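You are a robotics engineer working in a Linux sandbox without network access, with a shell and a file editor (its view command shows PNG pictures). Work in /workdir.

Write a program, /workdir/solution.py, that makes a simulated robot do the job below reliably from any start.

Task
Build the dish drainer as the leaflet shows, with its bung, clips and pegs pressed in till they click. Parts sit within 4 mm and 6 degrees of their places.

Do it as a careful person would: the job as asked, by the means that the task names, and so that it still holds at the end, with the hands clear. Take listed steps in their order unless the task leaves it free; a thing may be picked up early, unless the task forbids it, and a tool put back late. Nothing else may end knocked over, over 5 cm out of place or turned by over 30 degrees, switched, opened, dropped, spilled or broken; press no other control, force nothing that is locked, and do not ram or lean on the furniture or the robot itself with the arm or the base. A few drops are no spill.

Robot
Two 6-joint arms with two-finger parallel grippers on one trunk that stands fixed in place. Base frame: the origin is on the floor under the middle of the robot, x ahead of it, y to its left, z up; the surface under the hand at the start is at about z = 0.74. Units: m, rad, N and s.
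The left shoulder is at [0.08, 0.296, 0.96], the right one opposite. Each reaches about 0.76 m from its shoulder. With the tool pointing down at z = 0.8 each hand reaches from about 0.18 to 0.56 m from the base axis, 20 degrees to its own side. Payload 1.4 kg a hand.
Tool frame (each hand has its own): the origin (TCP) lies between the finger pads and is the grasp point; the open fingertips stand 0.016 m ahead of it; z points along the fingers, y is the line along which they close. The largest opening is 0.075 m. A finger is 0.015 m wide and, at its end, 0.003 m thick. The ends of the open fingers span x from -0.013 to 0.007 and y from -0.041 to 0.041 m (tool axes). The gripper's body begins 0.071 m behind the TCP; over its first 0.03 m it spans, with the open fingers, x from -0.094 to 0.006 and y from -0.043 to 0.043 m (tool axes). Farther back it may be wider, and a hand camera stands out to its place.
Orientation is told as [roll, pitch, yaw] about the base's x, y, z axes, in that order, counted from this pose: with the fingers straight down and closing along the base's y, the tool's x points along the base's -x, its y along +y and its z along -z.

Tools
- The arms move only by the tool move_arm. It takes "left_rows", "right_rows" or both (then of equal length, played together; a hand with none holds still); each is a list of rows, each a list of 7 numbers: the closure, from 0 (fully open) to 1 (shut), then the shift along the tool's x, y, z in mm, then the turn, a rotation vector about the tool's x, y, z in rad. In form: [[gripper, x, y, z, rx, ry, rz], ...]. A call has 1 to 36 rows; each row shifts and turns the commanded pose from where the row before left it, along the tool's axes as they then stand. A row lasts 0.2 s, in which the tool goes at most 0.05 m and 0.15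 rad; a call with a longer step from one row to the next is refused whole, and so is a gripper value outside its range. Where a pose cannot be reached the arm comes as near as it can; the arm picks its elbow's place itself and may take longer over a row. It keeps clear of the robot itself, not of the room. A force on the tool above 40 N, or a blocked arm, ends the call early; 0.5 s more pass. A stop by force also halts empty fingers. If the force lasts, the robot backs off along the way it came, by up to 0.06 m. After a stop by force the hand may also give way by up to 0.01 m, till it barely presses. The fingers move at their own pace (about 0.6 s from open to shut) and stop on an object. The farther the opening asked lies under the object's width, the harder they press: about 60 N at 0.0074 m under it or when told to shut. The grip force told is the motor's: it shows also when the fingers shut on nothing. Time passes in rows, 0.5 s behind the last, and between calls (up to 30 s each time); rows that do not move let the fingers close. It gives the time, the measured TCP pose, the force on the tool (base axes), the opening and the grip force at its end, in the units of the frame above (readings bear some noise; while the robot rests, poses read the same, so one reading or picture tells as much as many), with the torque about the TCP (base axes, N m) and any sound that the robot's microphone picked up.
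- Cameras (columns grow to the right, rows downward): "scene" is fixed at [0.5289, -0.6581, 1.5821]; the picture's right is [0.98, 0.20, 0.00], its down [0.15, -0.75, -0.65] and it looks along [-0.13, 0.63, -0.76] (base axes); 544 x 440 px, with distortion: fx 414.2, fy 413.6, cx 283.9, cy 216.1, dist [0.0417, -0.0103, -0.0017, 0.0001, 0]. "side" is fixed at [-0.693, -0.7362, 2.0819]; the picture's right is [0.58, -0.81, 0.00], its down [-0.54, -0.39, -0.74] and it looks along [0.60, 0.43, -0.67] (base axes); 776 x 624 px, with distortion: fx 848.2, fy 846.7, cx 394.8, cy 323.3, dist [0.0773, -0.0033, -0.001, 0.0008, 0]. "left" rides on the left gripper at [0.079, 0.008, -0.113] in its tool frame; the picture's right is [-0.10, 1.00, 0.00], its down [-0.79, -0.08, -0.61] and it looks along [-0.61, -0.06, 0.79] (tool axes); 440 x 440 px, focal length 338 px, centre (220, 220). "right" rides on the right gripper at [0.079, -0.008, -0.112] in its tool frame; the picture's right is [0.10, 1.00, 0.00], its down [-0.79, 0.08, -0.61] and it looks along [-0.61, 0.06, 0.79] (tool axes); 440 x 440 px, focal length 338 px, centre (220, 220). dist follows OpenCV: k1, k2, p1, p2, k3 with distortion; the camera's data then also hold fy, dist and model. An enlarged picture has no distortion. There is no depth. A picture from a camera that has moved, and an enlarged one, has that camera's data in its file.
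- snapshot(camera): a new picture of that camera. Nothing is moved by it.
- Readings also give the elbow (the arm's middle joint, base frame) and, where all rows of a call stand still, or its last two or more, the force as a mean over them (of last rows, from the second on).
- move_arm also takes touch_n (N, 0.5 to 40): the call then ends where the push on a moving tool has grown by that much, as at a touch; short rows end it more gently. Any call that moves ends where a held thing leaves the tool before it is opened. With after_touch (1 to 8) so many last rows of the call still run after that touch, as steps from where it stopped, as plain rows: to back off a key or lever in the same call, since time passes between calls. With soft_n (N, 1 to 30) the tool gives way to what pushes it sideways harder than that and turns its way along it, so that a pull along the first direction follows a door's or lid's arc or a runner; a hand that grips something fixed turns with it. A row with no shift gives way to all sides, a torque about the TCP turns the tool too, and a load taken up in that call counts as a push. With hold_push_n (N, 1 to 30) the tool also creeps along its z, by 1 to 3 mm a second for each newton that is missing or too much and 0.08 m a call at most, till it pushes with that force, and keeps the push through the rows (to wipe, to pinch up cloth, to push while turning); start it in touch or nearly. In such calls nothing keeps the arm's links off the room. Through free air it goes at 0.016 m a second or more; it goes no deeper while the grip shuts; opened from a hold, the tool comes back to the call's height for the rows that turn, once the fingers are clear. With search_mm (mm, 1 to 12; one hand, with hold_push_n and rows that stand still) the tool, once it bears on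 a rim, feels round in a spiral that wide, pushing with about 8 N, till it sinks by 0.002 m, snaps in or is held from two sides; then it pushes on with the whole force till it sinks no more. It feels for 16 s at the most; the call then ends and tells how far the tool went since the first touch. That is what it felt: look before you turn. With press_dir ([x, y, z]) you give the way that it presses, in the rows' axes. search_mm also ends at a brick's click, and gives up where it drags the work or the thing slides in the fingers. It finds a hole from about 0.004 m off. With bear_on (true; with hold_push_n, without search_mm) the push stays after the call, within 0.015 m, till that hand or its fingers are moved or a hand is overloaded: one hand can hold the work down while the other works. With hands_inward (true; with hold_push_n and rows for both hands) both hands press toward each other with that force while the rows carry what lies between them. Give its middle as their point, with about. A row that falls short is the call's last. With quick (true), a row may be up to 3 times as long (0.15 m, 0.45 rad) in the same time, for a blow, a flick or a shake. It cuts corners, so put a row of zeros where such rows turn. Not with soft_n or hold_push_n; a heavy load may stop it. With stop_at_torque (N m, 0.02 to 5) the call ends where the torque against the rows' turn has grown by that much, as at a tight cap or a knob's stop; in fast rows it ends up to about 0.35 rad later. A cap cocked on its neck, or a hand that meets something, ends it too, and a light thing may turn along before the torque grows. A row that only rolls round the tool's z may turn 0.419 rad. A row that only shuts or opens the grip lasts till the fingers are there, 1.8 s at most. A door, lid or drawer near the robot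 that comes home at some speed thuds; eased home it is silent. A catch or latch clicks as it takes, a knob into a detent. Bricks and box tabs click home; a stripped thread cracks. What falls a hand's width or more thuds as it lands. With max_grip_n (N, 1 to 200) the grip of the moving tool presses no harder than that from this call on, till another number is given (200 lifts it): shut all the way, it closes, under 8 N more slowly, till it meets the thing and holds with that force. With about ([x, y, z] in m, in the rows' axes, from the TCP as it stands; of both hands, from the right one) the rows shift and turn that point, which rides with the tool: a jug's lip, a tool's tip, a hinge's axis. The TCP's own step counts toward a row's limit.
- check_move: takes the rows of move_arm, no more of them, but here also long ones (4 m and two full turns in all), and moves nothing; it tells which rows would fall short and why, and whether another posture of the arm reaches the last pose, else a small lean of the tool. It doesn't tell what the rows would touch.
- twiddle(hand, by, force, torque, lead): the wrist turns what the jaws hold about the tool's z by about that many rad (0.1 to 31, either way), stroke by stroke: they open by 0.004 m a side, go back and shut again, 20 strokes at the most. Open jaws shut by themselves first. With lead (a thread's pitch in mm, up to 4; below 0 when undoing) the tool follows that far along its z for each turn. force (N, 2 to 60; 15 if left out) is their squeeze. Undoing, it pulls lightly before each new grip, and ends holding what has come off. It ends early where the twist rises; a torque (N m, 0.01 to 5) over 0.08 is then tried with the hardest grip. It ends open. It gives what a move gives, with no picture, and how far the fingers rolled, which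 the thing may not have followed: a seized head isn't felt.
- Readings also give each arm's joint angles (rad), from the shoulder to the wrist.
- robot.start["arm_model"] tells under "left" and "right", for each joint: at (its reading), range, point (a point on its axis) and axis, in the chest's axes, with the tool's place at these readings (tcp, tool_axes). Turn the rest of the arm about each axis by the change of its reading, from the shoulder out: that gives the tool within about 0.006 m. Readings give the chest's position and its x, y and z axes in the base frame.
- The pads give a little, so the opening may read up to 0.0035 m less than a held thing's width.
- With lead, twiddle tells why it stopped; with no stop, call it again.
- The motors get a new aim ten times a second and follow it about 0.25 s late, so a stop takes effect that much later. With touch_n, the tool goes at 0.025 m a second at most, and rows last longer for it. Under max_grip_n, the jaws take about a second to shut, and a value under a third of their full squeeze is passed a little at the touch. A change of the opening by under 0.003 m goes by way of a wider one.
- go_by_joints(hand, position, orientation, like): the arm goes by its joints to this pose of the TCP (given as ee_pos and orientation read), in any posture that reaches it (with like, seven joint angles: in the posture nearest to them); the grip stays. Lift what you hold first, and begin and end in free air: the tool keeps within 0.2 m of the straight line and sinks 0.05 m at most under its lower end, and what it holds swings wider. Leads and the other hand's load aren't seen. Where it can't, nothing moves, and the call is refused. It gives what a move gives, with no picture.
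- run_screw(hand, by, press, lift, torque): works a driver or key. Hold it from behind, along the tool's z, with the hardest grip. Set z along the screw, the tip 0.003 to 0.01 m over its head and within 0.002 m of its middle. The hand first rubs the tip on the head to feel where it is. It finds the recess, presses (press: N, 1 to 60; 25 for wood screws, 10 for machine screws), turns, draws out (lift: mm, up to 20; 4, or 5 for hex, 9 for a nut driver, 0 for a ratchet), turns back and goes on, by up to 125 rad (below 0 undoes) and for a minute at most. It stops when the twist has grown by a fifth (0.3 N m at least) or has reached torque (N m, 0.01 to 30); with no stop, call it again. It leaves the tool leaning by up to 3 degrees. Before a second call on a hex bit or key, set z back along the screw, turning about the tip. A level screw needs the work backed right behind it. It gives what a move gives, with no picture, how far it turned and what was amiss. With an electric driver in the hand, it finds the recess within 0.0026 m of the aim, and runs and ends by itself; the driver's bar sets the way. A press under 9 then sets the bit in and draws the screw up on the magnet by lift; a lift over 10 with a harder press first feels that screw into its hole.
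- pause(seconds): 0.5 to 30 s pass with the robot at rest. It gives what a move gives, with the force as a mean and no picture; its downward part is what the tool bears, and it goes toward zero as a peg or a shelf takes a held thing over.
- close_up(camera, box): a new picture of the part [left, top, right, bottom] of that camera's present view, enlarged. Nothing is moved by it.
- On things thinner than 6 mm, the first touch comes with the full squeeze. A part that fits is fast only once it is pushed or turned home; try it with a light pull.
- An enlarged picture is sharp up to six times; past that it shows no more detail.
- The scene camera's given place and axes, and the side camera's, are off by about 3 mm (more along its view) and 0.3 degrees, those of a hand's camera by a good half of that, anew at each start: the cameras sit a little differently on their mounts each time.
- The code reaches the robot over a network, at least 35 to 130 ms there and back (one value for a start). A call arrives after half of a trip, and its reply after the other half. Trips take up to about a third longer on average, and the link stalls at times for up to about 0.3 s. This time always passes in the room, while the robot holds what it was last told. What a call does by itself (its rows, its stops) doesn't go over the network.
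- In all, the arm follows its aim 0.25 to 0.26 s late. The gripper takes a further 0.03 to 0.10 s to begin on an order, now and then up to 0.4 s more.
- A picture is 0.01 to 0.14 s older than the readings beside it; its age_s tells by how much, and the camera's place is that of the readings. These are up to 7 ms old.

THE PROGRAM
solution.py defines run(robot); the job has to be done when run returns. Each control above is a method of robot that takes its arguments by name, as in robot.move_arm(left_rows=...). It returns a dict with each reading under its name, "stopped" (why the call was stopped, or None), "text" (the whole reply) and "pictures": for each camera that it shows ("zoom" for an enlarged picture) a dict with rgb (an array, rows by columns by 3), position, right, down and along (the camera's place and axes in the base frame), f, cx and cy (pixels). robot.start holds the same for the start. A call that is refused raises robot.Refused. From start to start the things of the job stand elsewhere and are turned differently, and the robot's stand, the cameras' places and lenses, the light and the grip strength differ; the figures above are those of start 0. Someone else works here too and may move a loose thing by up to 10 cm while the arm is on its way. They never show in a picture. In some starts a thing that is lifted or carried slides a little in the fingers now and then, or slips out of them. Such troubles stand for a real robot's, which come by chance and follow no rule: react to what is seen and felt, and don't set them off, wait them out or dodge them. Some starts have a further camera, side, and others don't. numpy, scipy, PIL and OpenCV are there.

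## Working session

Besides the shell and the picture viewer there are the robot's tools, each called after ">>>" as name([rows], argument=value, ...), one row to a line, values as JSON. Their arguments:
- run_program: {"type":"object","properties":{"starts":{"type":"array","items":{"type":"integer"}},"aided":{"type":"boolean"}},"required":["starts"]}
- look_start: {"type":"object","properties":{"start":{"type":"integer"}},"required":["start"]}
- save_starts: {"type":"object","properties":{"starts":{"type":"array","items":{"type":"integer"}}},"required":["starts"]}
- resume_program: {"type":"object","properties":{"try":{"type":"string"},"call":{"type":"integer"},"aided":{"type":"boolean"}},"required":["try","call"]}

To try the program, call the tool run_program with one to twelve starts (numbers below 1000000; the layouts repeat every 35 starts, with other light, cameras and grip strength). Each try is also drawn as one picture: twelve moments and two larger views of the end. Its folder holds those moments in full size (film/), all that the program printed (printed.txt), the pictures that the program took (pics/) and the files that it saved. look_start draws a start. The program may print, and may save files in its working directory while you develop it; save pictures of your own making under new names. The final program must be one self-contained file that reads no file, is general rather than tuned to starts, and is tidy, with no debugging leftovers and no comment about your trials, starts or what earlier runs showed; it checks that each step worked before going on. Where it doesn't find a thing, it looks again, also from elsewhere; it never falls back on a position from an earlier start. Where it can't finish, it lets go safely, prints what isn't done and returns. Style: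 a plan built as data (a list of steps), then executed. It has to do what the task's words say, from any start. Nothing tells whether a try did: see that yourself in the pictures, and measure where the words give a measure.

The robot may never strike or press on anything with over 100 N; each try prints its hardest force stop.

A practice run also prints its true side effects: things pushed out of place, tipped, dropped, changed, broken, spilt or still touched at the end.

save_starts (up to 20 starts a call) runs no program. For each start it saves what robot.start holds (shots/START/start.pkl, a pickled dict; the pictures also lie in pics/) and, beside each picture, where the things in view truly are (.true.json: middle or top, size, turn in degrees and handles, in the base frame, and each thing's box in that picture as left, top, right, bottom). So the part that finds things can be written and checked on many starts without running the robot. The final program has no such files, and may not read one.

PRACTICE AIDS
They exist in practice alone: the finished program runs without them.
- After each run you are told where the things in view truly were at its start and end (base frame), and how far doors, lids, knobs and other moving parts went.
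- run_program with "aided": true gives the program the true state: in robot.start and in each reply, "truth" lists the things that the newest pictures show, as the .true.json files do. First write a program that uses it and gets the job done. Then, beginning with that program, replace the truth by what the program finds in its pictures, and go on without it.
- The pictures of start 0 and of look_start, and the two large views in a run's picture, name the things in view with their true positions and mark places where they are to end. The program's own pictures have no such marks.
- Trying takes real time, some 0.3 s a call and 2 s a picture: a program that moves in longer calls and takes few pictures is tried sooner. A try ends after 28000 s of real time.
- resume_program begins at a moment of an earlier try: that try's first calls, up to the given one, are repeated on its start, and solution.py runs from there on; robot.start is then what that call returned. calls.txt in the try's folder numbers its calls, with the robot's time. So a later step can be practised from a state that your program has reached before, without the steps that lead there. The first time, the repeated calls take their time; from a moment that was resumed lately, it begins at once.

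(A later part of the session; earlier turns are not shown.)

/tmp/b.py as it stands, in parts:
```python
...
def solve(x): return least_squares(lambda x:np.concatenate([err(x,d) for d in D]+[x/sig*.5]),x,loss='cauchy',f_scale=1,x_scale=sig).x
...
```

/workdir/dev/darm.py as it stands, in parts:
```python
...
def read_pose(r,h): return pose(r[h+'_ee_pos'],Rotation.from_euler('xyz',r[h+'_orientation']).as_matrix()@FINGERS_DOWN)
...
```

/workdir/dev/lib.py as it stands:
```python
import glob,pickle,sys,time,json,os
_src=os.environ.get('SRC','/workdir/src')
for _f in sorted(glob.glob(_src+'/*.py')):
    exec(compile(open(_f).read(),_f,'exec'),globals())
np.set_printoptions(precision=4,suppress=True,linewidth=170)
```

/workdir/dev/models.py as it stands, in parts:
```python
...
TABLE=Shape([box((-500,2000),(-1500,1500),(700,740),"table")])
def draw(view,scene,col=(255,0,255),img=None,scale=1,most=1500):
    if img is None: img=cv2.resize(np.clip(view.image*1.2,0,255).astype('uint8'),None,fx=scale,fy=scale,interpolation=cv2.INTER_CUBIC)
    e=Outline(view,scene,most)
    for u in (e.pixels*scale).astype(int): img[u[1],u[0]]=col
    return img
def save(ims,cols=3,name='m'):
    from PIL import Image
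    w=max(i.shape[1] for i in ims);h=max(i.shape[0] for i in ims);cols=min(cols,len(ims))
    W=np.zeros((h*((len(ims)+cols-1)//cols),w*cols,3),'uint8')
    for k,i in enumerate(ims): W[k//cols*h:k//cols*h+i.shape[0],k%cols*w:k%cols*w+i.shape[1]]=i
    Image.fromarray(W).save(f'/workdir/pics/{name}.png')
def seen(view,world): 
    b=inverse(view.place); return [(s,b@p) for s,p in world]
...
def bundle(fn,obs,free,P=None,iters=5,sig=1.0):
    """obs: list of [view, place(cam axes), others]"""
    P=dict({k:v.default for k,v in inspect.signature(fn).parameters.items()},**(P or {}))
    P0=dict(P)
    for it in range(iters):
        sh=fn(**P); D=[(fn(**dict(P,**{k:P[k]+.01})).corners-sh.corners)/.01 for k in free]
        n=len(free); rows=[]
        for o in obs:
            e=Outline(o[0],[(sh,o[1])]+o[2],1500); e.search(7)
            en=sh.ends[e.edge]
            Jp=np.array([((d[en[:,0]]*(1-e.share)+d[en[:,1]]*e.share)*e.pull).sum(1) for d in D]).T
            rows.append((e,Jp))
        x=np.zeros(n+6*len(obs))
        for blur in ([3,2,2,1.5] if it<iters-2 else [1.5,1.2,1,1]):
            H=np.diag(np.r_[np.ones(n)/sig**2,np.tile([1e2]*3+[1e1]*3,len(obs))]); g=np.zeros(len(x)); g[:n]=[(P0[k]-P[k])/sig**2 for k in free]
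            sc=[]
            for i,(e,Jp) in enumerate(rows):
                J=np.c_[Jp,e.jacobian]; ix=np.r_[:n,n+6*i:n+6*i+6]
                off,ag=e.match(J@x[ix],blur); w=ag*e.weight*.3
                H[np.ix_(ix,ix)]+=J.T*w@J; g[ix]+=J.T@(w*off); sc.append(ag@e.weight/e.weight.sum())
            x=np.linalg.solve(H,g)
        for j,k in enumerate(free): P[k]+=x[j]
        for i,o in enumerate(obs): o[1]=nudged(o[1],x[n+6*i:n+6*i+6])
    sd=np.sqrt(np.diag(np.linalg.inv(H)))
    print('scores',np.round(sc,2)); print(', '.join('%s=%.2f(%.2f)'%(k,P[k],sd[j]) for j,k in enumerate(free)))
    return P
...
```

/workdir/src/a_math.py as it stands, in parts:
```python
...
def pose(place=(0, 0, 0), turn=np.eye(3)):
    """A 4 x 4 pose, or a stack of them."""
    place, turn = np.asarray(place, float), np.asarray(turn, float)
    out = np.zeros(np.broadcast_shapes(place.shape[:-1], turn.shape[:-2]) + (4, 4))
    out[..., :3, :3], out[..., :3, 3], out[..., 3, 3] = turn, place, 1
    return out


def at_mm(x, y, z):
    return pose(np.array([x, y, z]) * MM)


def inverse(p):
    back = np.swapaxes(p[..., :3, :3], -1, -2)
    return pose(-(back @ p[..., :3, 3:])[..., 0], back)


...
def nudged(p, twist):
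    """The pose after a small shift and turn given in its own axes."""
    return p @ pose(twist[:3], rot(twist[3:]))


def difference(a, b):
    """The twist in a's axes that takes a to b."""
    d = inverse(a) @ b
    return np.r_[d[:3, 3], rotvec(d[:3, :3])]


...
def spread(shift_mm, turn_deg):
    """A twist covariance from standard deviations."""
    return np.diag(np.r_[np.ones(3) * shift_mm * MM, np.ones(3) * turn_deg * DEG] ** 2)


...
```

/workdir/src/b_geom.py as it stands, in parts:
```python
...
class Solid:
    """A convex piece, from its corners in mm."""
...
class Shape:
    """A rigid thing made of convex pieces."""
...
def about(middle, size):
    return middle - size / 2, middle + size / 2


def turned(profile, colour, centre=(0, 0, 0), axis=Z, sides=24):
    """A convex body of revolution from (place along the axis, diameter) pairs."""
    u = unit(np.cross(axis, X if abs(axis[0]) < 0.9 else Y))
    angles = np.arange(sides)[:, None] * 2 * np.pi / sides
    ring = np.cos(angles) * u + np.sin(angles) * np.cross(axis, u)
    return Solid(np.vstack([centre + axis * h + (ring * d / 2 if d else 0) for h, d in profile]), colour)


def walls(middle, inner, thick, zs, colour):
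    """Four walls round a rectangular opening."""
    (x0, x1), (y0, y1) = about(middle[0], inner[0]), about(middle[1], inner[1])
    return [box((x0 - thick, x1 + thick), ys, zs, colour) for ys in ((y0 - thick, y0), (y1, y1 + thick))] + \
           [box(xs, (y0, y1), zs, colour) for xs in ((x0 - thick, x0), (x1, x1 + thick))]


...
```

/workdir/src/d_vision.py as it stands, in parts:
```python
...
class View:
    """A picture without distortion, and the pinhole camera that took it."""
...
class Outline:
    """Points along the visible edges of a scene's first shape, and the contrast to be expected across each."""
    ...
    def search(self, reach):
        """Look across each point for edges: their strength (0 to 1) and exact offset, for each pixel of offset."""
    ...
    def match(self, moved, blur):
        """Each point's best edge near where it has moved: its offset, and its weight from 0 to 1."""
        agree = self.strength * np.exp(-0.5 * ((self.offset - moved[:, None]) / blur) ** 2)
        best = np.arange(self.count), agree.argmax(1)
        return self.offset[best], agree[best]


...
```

View /workdir/pics/m.png

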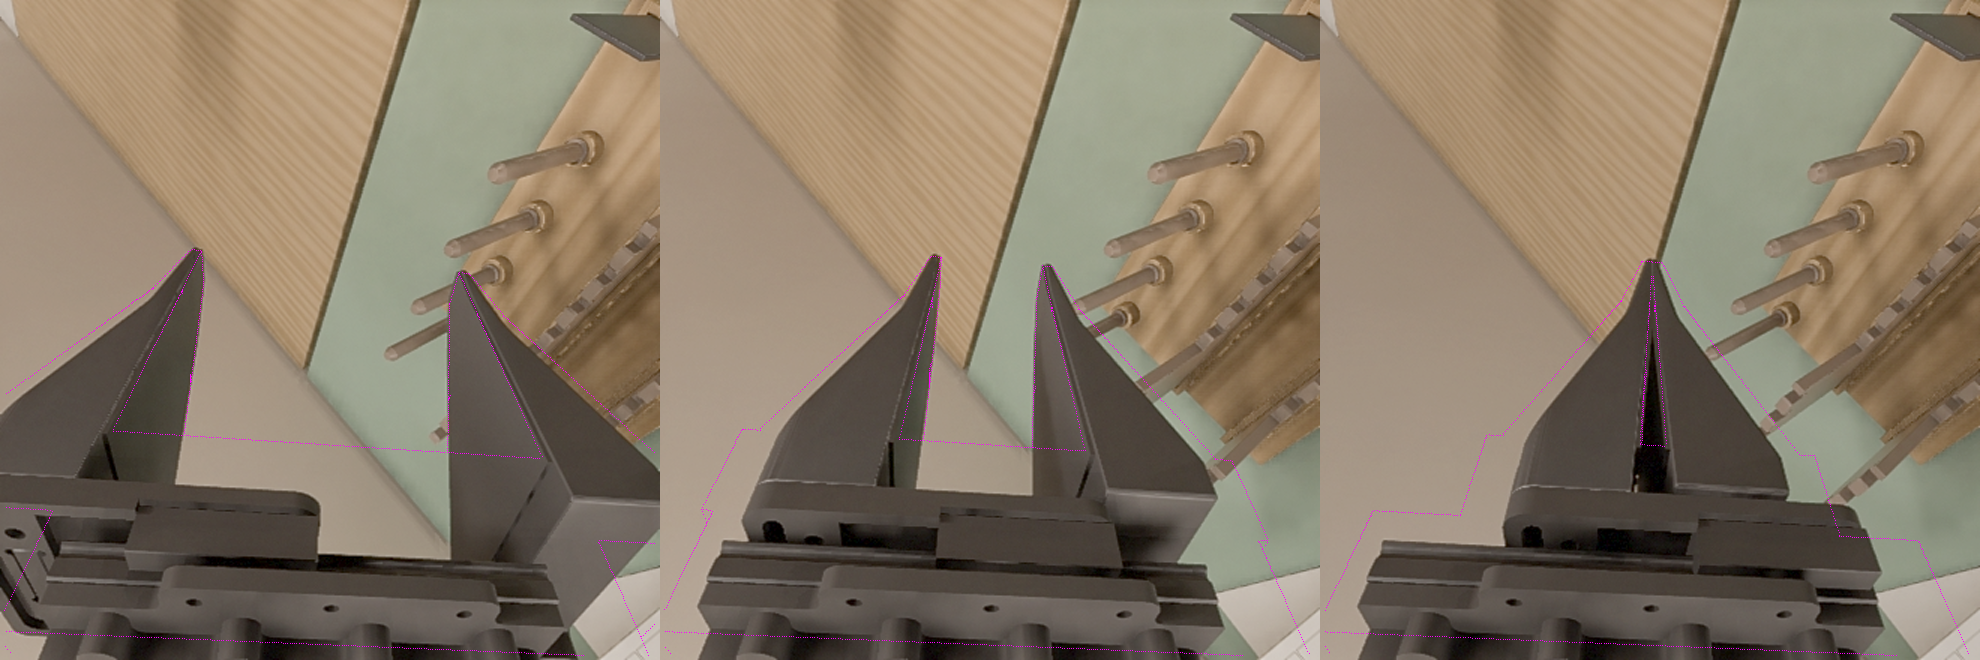

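```bash
cd /workdir; cat >> dev/models.py <<'E'
def bundle2(fn,obs,free,P=None,iters=5,sig=1.0,reach=7):
    """obs: dicts view, place, others, kw, group, prior (6x6 cov about first place)"""
    P=dict({k:v.default for k,v in inspect.signature(fn).parameters.items() if v.default is not inspect._empty},**(P or {}))
    P0=dict(P); n=len(free); groups=sorted({o.setdefault('group',100+i) for i,o in enumerate(obs)})
    for o in obs: o.setdefault('place0',o['place']); o.setdefault('kw',{}); o.setdefault('others',[])
    for it in range(iters):
        rows=[];cache={}
        for o in obs:
            key=str(o['kw'])
            if key not in cache:
                sh=fn(**dict(P,**o['kw'])); cache[key]=sh,[(fn(**dict(P,**o['kw'],**{k:P[k]+.01})).corners-sh.corners)/.01 for k in free]
            sh,D=cache[key]; o['shape']=sh
            e=Outline(o['view'],[(sh,o['place'])]+o['others'],1500); e.search(reach); en=sh.ends[e.edge]
            rows.append((e,np.array([((d[en[:,0]]*(1-e.share)+d[en[:,1]]*e.share)*e.pull).sum(1) for d in D]).T))
        x=np.zeros(n+6*len(groups))
        for blur in ([reach/2,reach/3,2,1.5] if it<iters-2 else [1.5,1.2,1,1]):
            H=np.diag(np.r_[np.ones(n)/sig**2,np.ones(6*len(groups))]); g=np.zeros(len(x)); g[:n]=[(P0[k]-P[k])/sig**2 for k in free]
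            sc=[];done=set()
            for o,(e,Jp) in zip(obs,rows):
                i=groups.index(o['group']); J=np.c_[Jp,e.jacobian]; ix=np.r_[:n,n+6*i:n+6*i+6]
                off,ag=e.match(J@x[ix],blur); w=ag*e.weight*.3
                H[np.ix_(ix,ix)]+=J.T*w@J; g[ix]+=J.T@(w*off); sc.append(ag@e.weight/e.weight.sum())
                if 'prior' in o and i not in done:
                    done.add(i); A=np.linalg.inv(o['prior']); H[np.ix_(ix[n:],ix[n:])]+=A; g[ix[n:]]-=A@difference(o['place0'],o['place'])
            x=np.linalg.solve(H,g)
        for j,k in enumerate(free): P[k]+=x[j]
        for o in obs: i=groups.index(o['group']); o['place']=nudged(o['place'],x[n+6*i:n+6*i+6])
    sd=np.sqrt(np.diag(np.linalg.inv(H)))
    print('scores',np.round(sc,2)); print(', '.join('%s=%.2f(%.2f)'%(k,P[k],sd[j]) for j,k in enumerate(free)))
    return P
def bright(v,g=.6):
    return View(255*(np.maximum(v.image,0)/255)**g/1.2,v.f,v.centre,v.place)
E
cat > /tmp/a.py <<'E'
import sys; sys.path.insert(0,'/workdir/dev')
from darm import *
L=pickle.load(open('runs/007_start0/log.pkl','rb'))
def fingers(gap=0,xe=5,tip_x=-5,tip_t=2.2,knee_z=-3,knee_t=5.5,knee_x=-24,knee_i=.3,base_z=-48,base_t=23,base_x=-69,base_i=2.3,xe2=5,top_z=-58,back_x=-74):
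    out=[]
    for sg in (1,-1):
        g=gap/2
        tip=[(x,sg*(g+y),16) for x in (xe,tip_x) for y in (0,tip_t)]
        knee=[(xe,sg*(g+knee_i),knee_z),(knee_x,sg*(g+knee_i),knee_z),(xe,sg*(g+knee_t),knee_z),(knee_x,sg*(g+knee_t),knee_z)]
        base=[(xe2,sg*(g+base_i),base_z),(base_x,sg*(g+base_i),base_z),(xe2,sg*(g+base_t),base_z),(base_x,sg*(g+base_t),base_z)]
        top=[(x,sg*(g+y),top_z) for x in (xe2,back_x) for y in (base_i,base_t)]
        out+=[Solid(tip+knee,"robot"),Solid(knee+base,"robot"),Solid(base+top,"robot")]
    return Shape(out)
obs=[]
body=Shape([box((-94,6),(-43,43),(-85,-57),"robot"),turned([(-85,57),(-195,57)],"robot",(-44,0,0))])
for i in (92,93,94,95,96,88,90,89,91):
    l=L[i]; gap=l['read']['right']['right_finger_gap']*1e3
    v=View.of(l['pic']); P=read_pose(l['read']['right'],'right'); M=inverse(v.place)@P
    if i<92:
        f=Fit(v,[(fingers(gap),M),(body,M)],spread(6,1.5)); M=f.place; print(f.score,difference(f.expected,M))
    obs.append(dict(view=v,place=M,others=[(body,M)],kw=dict(gap=gap),prior=spread(1.5,.2) if i>=92 else spread(10,1),**({'group':0} if i>=92 else {})))
P=bundle2(fingers,obs,'xe tip_x tip_t knee_z knee_t knee_x knee_i base_z base_t base_x base_i xe2'.split(),iters=7,sig=3)
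print(difference(obs[0]['place0'],obs[0]['place']))
save([draw(bright(o['view']),[(o['shape'],o['place'])]+o['others'],scale=440/o['view'].size[1]) for o in [obs[k] for k in (0,2,5,7)]],4)
E
python3 /tmp/a.py
```

```text
0.7271315461071888 [ 0.0022  0.0051  0.004   0.0553 -0.0198 -0.0024]
0.7568885312640808 [ 0.0014 -0.003   0.0001  0.0571 -0.0314 -0.0287]
0.5865983464650313 [ 0.0039 -0.0021 -0.004   0.0003  0.0227 -0.0172]
0.7006871100610111 [ 0.      0.0012 -0.0059  0.0026 -0.0015 -0.0171]
scores [0.74 0.76 0.83 0.83 0.26 0.83 0.84 0.73 0.62]
xe=6.22(0.81), tip_x=-6.51(0.87), tip_t=2.66(0.12), knee_z=-7.50(0.28), knee_t=6.27(0.12), knee_x=-27.09(0.84), knee_i=0.38(0.05), base_z=-50.56(0.24), base_t=23.60(0.10), base_x=-68.28(0.96), base_i=4.37(0.09), xe2=6.61(0.82)
[-0.0008 -0.0001  0.0001  0.0023  0.0026  0.0012]
```

View /workdir/pics/m.png

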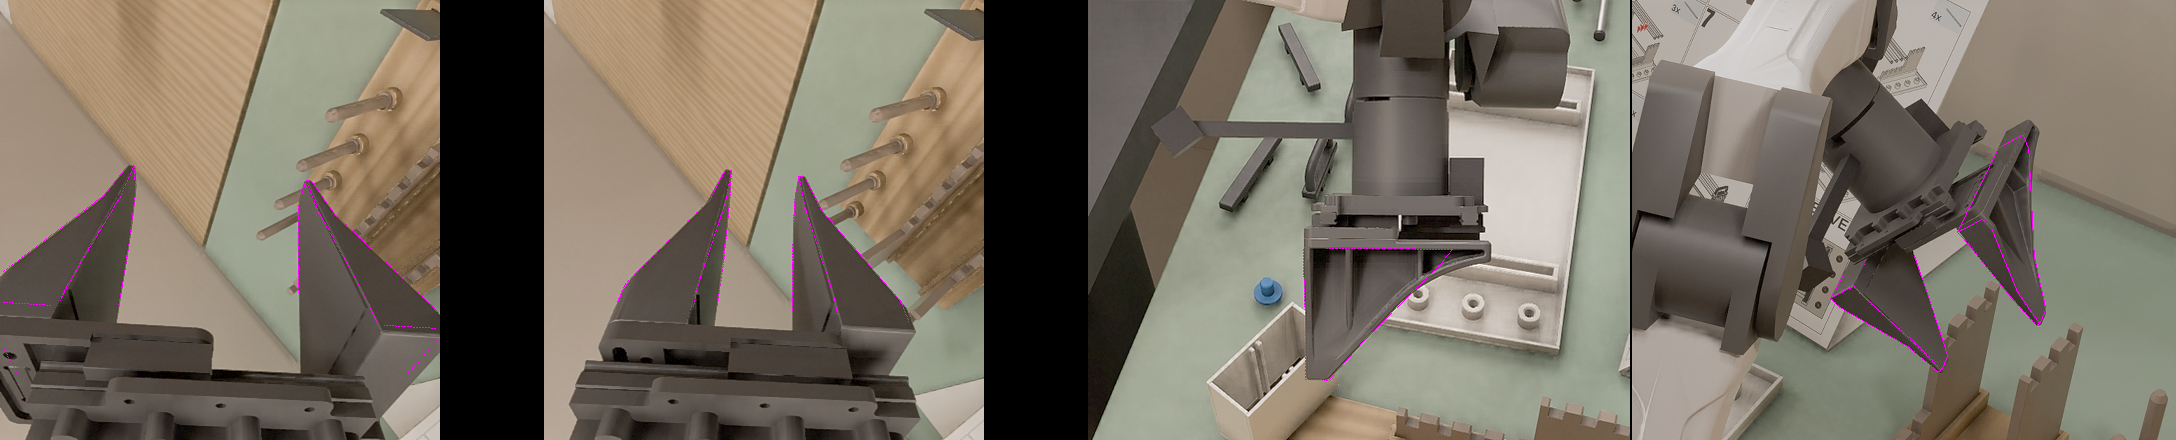

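```bash
cd /workdir; cat >> dev/models.py <<'E'
def comb(x0,x1,notches,w,z0,z1,ch,t,col):
    out=[]; e=[x0]+[n+s*w/2 for n in notches for s in(-1,1)]+[x1]
    for a,b in zip(e[::2],e[1::2]):
        pr=[(a,z0),(b,z0),(a,z1-ch),(b,z1-ch),(a+ch*(a!=x0),z1),(b-ch*(b!=x1),z1)]
        out.append(Solid([(x,y,z) for x,z in pr for y in(-t/2,t/2)],col))
    return out
def side_shape(t=8,L=180,H=120,low=46,lowb=35,highb=109,hx=19,n0=-75,np_=25,h0=33,hp=23.5,w=11,ch=1.5):
    return Shape([box(about(0,L),about(0,t),(0,lowb),'brown'),box((hx,L/2),about(0,t),(lowb,highb),'brown')]+comb(-L/2,hx,[n0+k*np_ for k in range(4)],w,lowb,low,ch,t,'brown')+comb(hx,L/2,[h0+k*hp for k in range(3)],w,highb,H,ch,t,'brown'))
def peg_shape(d=12,H=100,cd=16,c0=12,c1=16,tip=4,tipd=7,sd=8):
    return Shape([turned([(c1,d),(H-tip,d),(H,tipd)],'brown'),turned([(c0,cd),(c1,cd)],'brown'),turned([(0,sd),(c0,sd)],'brown')])
def holder_shape(x0=-197,x1=103,y0=-102,y1=86,t=8,sl=182,sw=9.5,st=4.5,sh=22,py=-70,pp=55,pd=22,ph=20,dx=-160,dy=-60,dl=41,dw=4.5,dh=22,dt=4,sy=65):
    s=[box((x0,x1),(y0,y1),(0,t),'wood')]
    for y in (0,sy): s+=walls((0,y),(sl,sw),st,(t,sh),'wood')
    for k in(-1.5,-.5,.5,1.5): s+=[turned([(t,pd),(ph,pd)],'wood',(k*pp,py,0))]
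    s+=walls((dx,dy),(dw,dl),dt,(t,dh),'wood')
    return Shape(s)
def pot_shape(L=96,W=46,H=85,t=2,fl=2,rg=4,rw=3,rd=4,rh=80):
    s=[box(about(0,L),about(0,W),(0,fl),'plastic')]+walls((0,0),(L-2*t,W-2*t),t,(fl,H),'plastic')
    for a in(-1,1):
        for b in(-1,1): s.append(box((a*rg/2,a*(rg/2+rw)),(b*(W/2-t),b*(W/2-t-rd)),(fl,rh),'plastic'))
    return Shape(s)
def bung_shape(D=26,f0=7,f1=10,kd=12,H=24,sd=16,ch=1):
    return Shape([turned([(0,sd),(f0,sd)],'blue'),turned([(f0,D),(f1,D)],'blue'),turned([(f1,kd),(H-ch,kd),(H,kd-2*ch)],'blue')])
def rod_shape(L=231,d=10,cd=13,cl=5):
    return Shape([turned([(-L/2+cl,d),(L/2-cl,d)],'steel',axis=Y)]+[turned([(s*L/2,cd),(s*(L/2-cl),cd)],'black',axis=Y) for s in(-1,1)])
def clip_solids(L,W,leg,top,lx,lw,lg,lo):
    return [box(about(0,L),about(0,W),(leg,top),'black')]+[box(about(a*lx,lw),(b*lg/2,b*lo/2),(0,leg),'black') for a in(-1,1) for b in(-1,1)]
def long_shape(L=104,W=15,leg=10,top=18,lx=25,lw=9,lg=9,lo=15):
    return Shape(clip_solids(L,W,leg,top,lx,lw,lg,lo))
def handle_shape(L=72,W=15,leg=10,top=18,lx=12,lw=9,lg=9,lo=15,hd=10,hx=29,hz=45,hr=12):
    s=clip_solids(L,W,leg,top,lx,lw,lg,lo)
    path=[((hx,top),0)]+[((hx-hr+hr*np.cos(a),hz-hr+hr*np.sin(a)),a) for a in np.linspace(0,np.pi/2,4)]
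    path+=[((-x,z),np.pi-a) for (x,z),a in path[::-1]]
    an=np.arange(12)[:,None]*np.pi/6
    rings=[np.array([x,0,z])+hd/2*(np.cos(an)*np.array([np.cos(a),0,np.sin(a)])+np.sin(an)*Y) for (x,z),a in path]
    return Shape(s+[Solid(np.vstack(p),'black') for p in zip(rings,rings[1:])])
def cradle_shape(L=290,W=170,t=8,ry=75,rw=10,rl=290,rb=16,rt=24,w=11):
    s=[box(about(0,L),about(0,W),(0,t),'wood')]
    e=[-rl/2]+[k*40+q*w/2 for k in range(-3,4) for q in(-1,1)]+[rl/2]
    for y in(-ry,ry):
        s+=[box(about(0,rl),about(y,rw),(t,rb),'wood')]+[box((a,b),about(y,rw),(rb,rt),'wood') for a,b in zip(e[::2],e[1::2])]
    return Shape(s)
def flat(x,y,z,yaw): return pose([x,y,z],rot(Z*yaw*DEG))
E
cat > /tmp/a.py <<'E'
import sys; sys.path.insert(0,'/workdir/dev')
from darm import *
L=pickle.load(open('runs/006_start0/log.pkl','rb'))
H=flat(.530,-.321,.74,-4)
W=dict(table=(TABLE,pose()),holder=(holder_shape(),H),s0=(side_shape(),H@at_mm(0,0,8)),s1=(side_shape(),H@at_mm(0,65,8)),pot=(pot_shape(),flat(.343,-.243,.748,62)),bung=(bung_shape(),flat(.3,-.131,.74,0)),
 h0=(handle_shape(),flat(.328,.103,.74,90)),h1=(handle_shape(),flat(.311,.016,.74,87)),l0=(long_shape(),flat(.249,.167,.74,123)),l1=(long_shape(),flat(.246,.001,.74,78)),cradle=(cradle_shape(),flat(.398,.410,.74,9)),
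 div=(Shape([box((-1.5,1.5),(-19.5,19.5),(0,100),'black')]),flat(.366,-.37,.748,-4)))
for k in range(4): W['p%d'%k]=(peg_shape(),H@at_mm((k-1.5)*55,-70,8))
for k in (0,1,2,3,4,6): W['r%d'%k]=(rod_shape(),W['cradle'][1]@at_mm((k-3)*40,0,21))
ims=[]
def go(fn,pairs,fixed,show=1,**kw):
    obs=[]
    for i,n in pairs:
        v=View.of(L[i]['pic']); sc=seen(v,[W[n]]+[w for k,w in W.items() if k!=n])
        f=max((Fit(v,sc,c) for c in ([spread(15,3),spread(25,3)] if L[i]['cam'] in HANDS else [spread(6,.5),spread(3,.5)])),key=lambda f:f.score)
        d=f.place@inverse(sc[0][1]); obs.append(dict(view=v,place=f.place,others=[(s,d@p) for s,p in sc[1:]],prior=spread(10,2 if L[i]['cam'] in HANDS else .4)))
    print(fn.__name__); bundle2(fn,obs,[k for k in inspect.signature(fn).parameters if k not in fixed],iters=6,**kw)
    for o in obs[:show]: ims.append(draw(bright(o['view'],.8),[(o['shape'],o['place'])]+o['others'],scale=440/o['view'].size[1]))
go(side_shape,[(27,'s1'),(35,'s1'),(27,'s0'),(35,'s0'),(28,'s0'),(36,'s0')],'L t H',2,sig=3,reach=10)
go(holder_shape,[(28,'holder'),(29,'holder'),(27,'holder'),(35,'holder'),(36,'holder'),(37,'holder')],'t',2,sig=5,reach=14)
go(peg_shape,[(36,'p0'),(36,'p1'),(36,'p2'),(28,'p0'),(28,'p1'),(28,'p2')],'H sd',1,sig=3)
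go(pot_shape,[(29,'pot'),(37,'pot')],'L W fl',1,sig=2)
go(bung_shape,[(15,'bung')],'D H',1,sig=2,reach=12)
go(handle_shape,[(3,'h0'),(1,'h0'),(38,'h0'),(38,'h1'),(30,'h1')],'L',1,sig=2)
go(long_shape,[(38,'l0'),(7,'l0'),(30,'l1'),(38,'l1')],'L',1,sig=2)
go(rod_shape,[(13,'r2'),(11,'r2'),(11,'r3'),(13,'r3'),(31,'r2'),(39,'r2')],'L',1,sig=1)
go(cradle_shape,[(31,'cradle'),(13,'cradle'),(39,'cradle'),(11,'cradle')],'',2,sig=5,reach=14)
save(ims,4)
E
python3 /tmp/a.py
```

```text
side_shape
scores [0.75 0.7  0.71 0.69 0.71 0.65]
low=48.93(0.33), lowb=35.83(0.38), highb=107.04(0.15), hx=18.44(0.09), n0=-77.16(0.11), np_=26.13(0.04), h0=30.32(0.12), hp=24.03(0.06), w=10.88(0.07), ch=1.65(0.08)
holder_shape
scores [0.83 0.57 0.88 0.71 0.75 0.73]
x0=-198.83(0.61), x1=101.85(0.32), y0=-99.75(0.29), y1=89.66(0.27), sl=176.62(0.60), sw=8.65(0.15), st=4.95(0.04), sh=22.61(0.10), py=-69.60(0.21), pp=55.14(0.17), pd=21.80(0.14), ph=20.91(0.14), dx=-159.77(0.47), dy=-60.13(0.24), dl=50.02(0.35), dw=9.97(0.36), dh=26.50(0.22), dt=0.04(0.10), sy=64.99(0.18)
peg_shape
scores [0.7  0.68 0.79 0.82 0.72 0.75]
cd=14.88(2.51), c0=12.00(3.00), c1=14.57(1.90), tip=4.68(0.44), tipd=7.26(0.24)
pot_shape
scores [0.84 0.85]
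H=84.13(0.38), t=2.84(0.04), rg=4.38(0.30), rw=3.67(0.23), rd=3.80(0.13), rh=80.69(0.39)
bung_shape
scores [0.66]
f0=6.21(0.09), f1=9.04(0.07), kd=11.95(0.04), sd=16.86(0.19), ch=0.94(0.06)
handle_shape
scores [0.68 0.84 0.8  0.73 0.66]
W=14.41(0.05), leg=10.66(0.18), top=18.46(0.18), lx=12.10(0.08), lw=8.55(0.16), lg=9.88(1.84), lo=14.62(0.16), hd=9.75(0.04), hx=29.13(0.06), hz=44.62(0.25), hr=11.66(0.13)
long_shape
scores [0.67 0.69 0.39 0.58]
W=14.02(0.07), leg=10.25(0.63), top=17.76(0.62), lx=25.29(0.28), lw=8.34(0.61), lg=7.62(1.23), lo=16.12(0.16)
rod_shape
scores [0.41 0.19 0.28 0.35 0.18 0.21]
d=9.57(0.14), cd=10.67(0.24), cl=5.40(0.24)
cradle_shape
scores [0.56 0.49 0.3  0.59]
L=285.62(0.73), W=167.02(0.45), t=3.71(0.32), ry=73.79(0.19), rw=10.27(0.10), rl=294.62(1.29), rb=14.74(0.43), rt=21.44(0.33), w=6.64(0.25)
```

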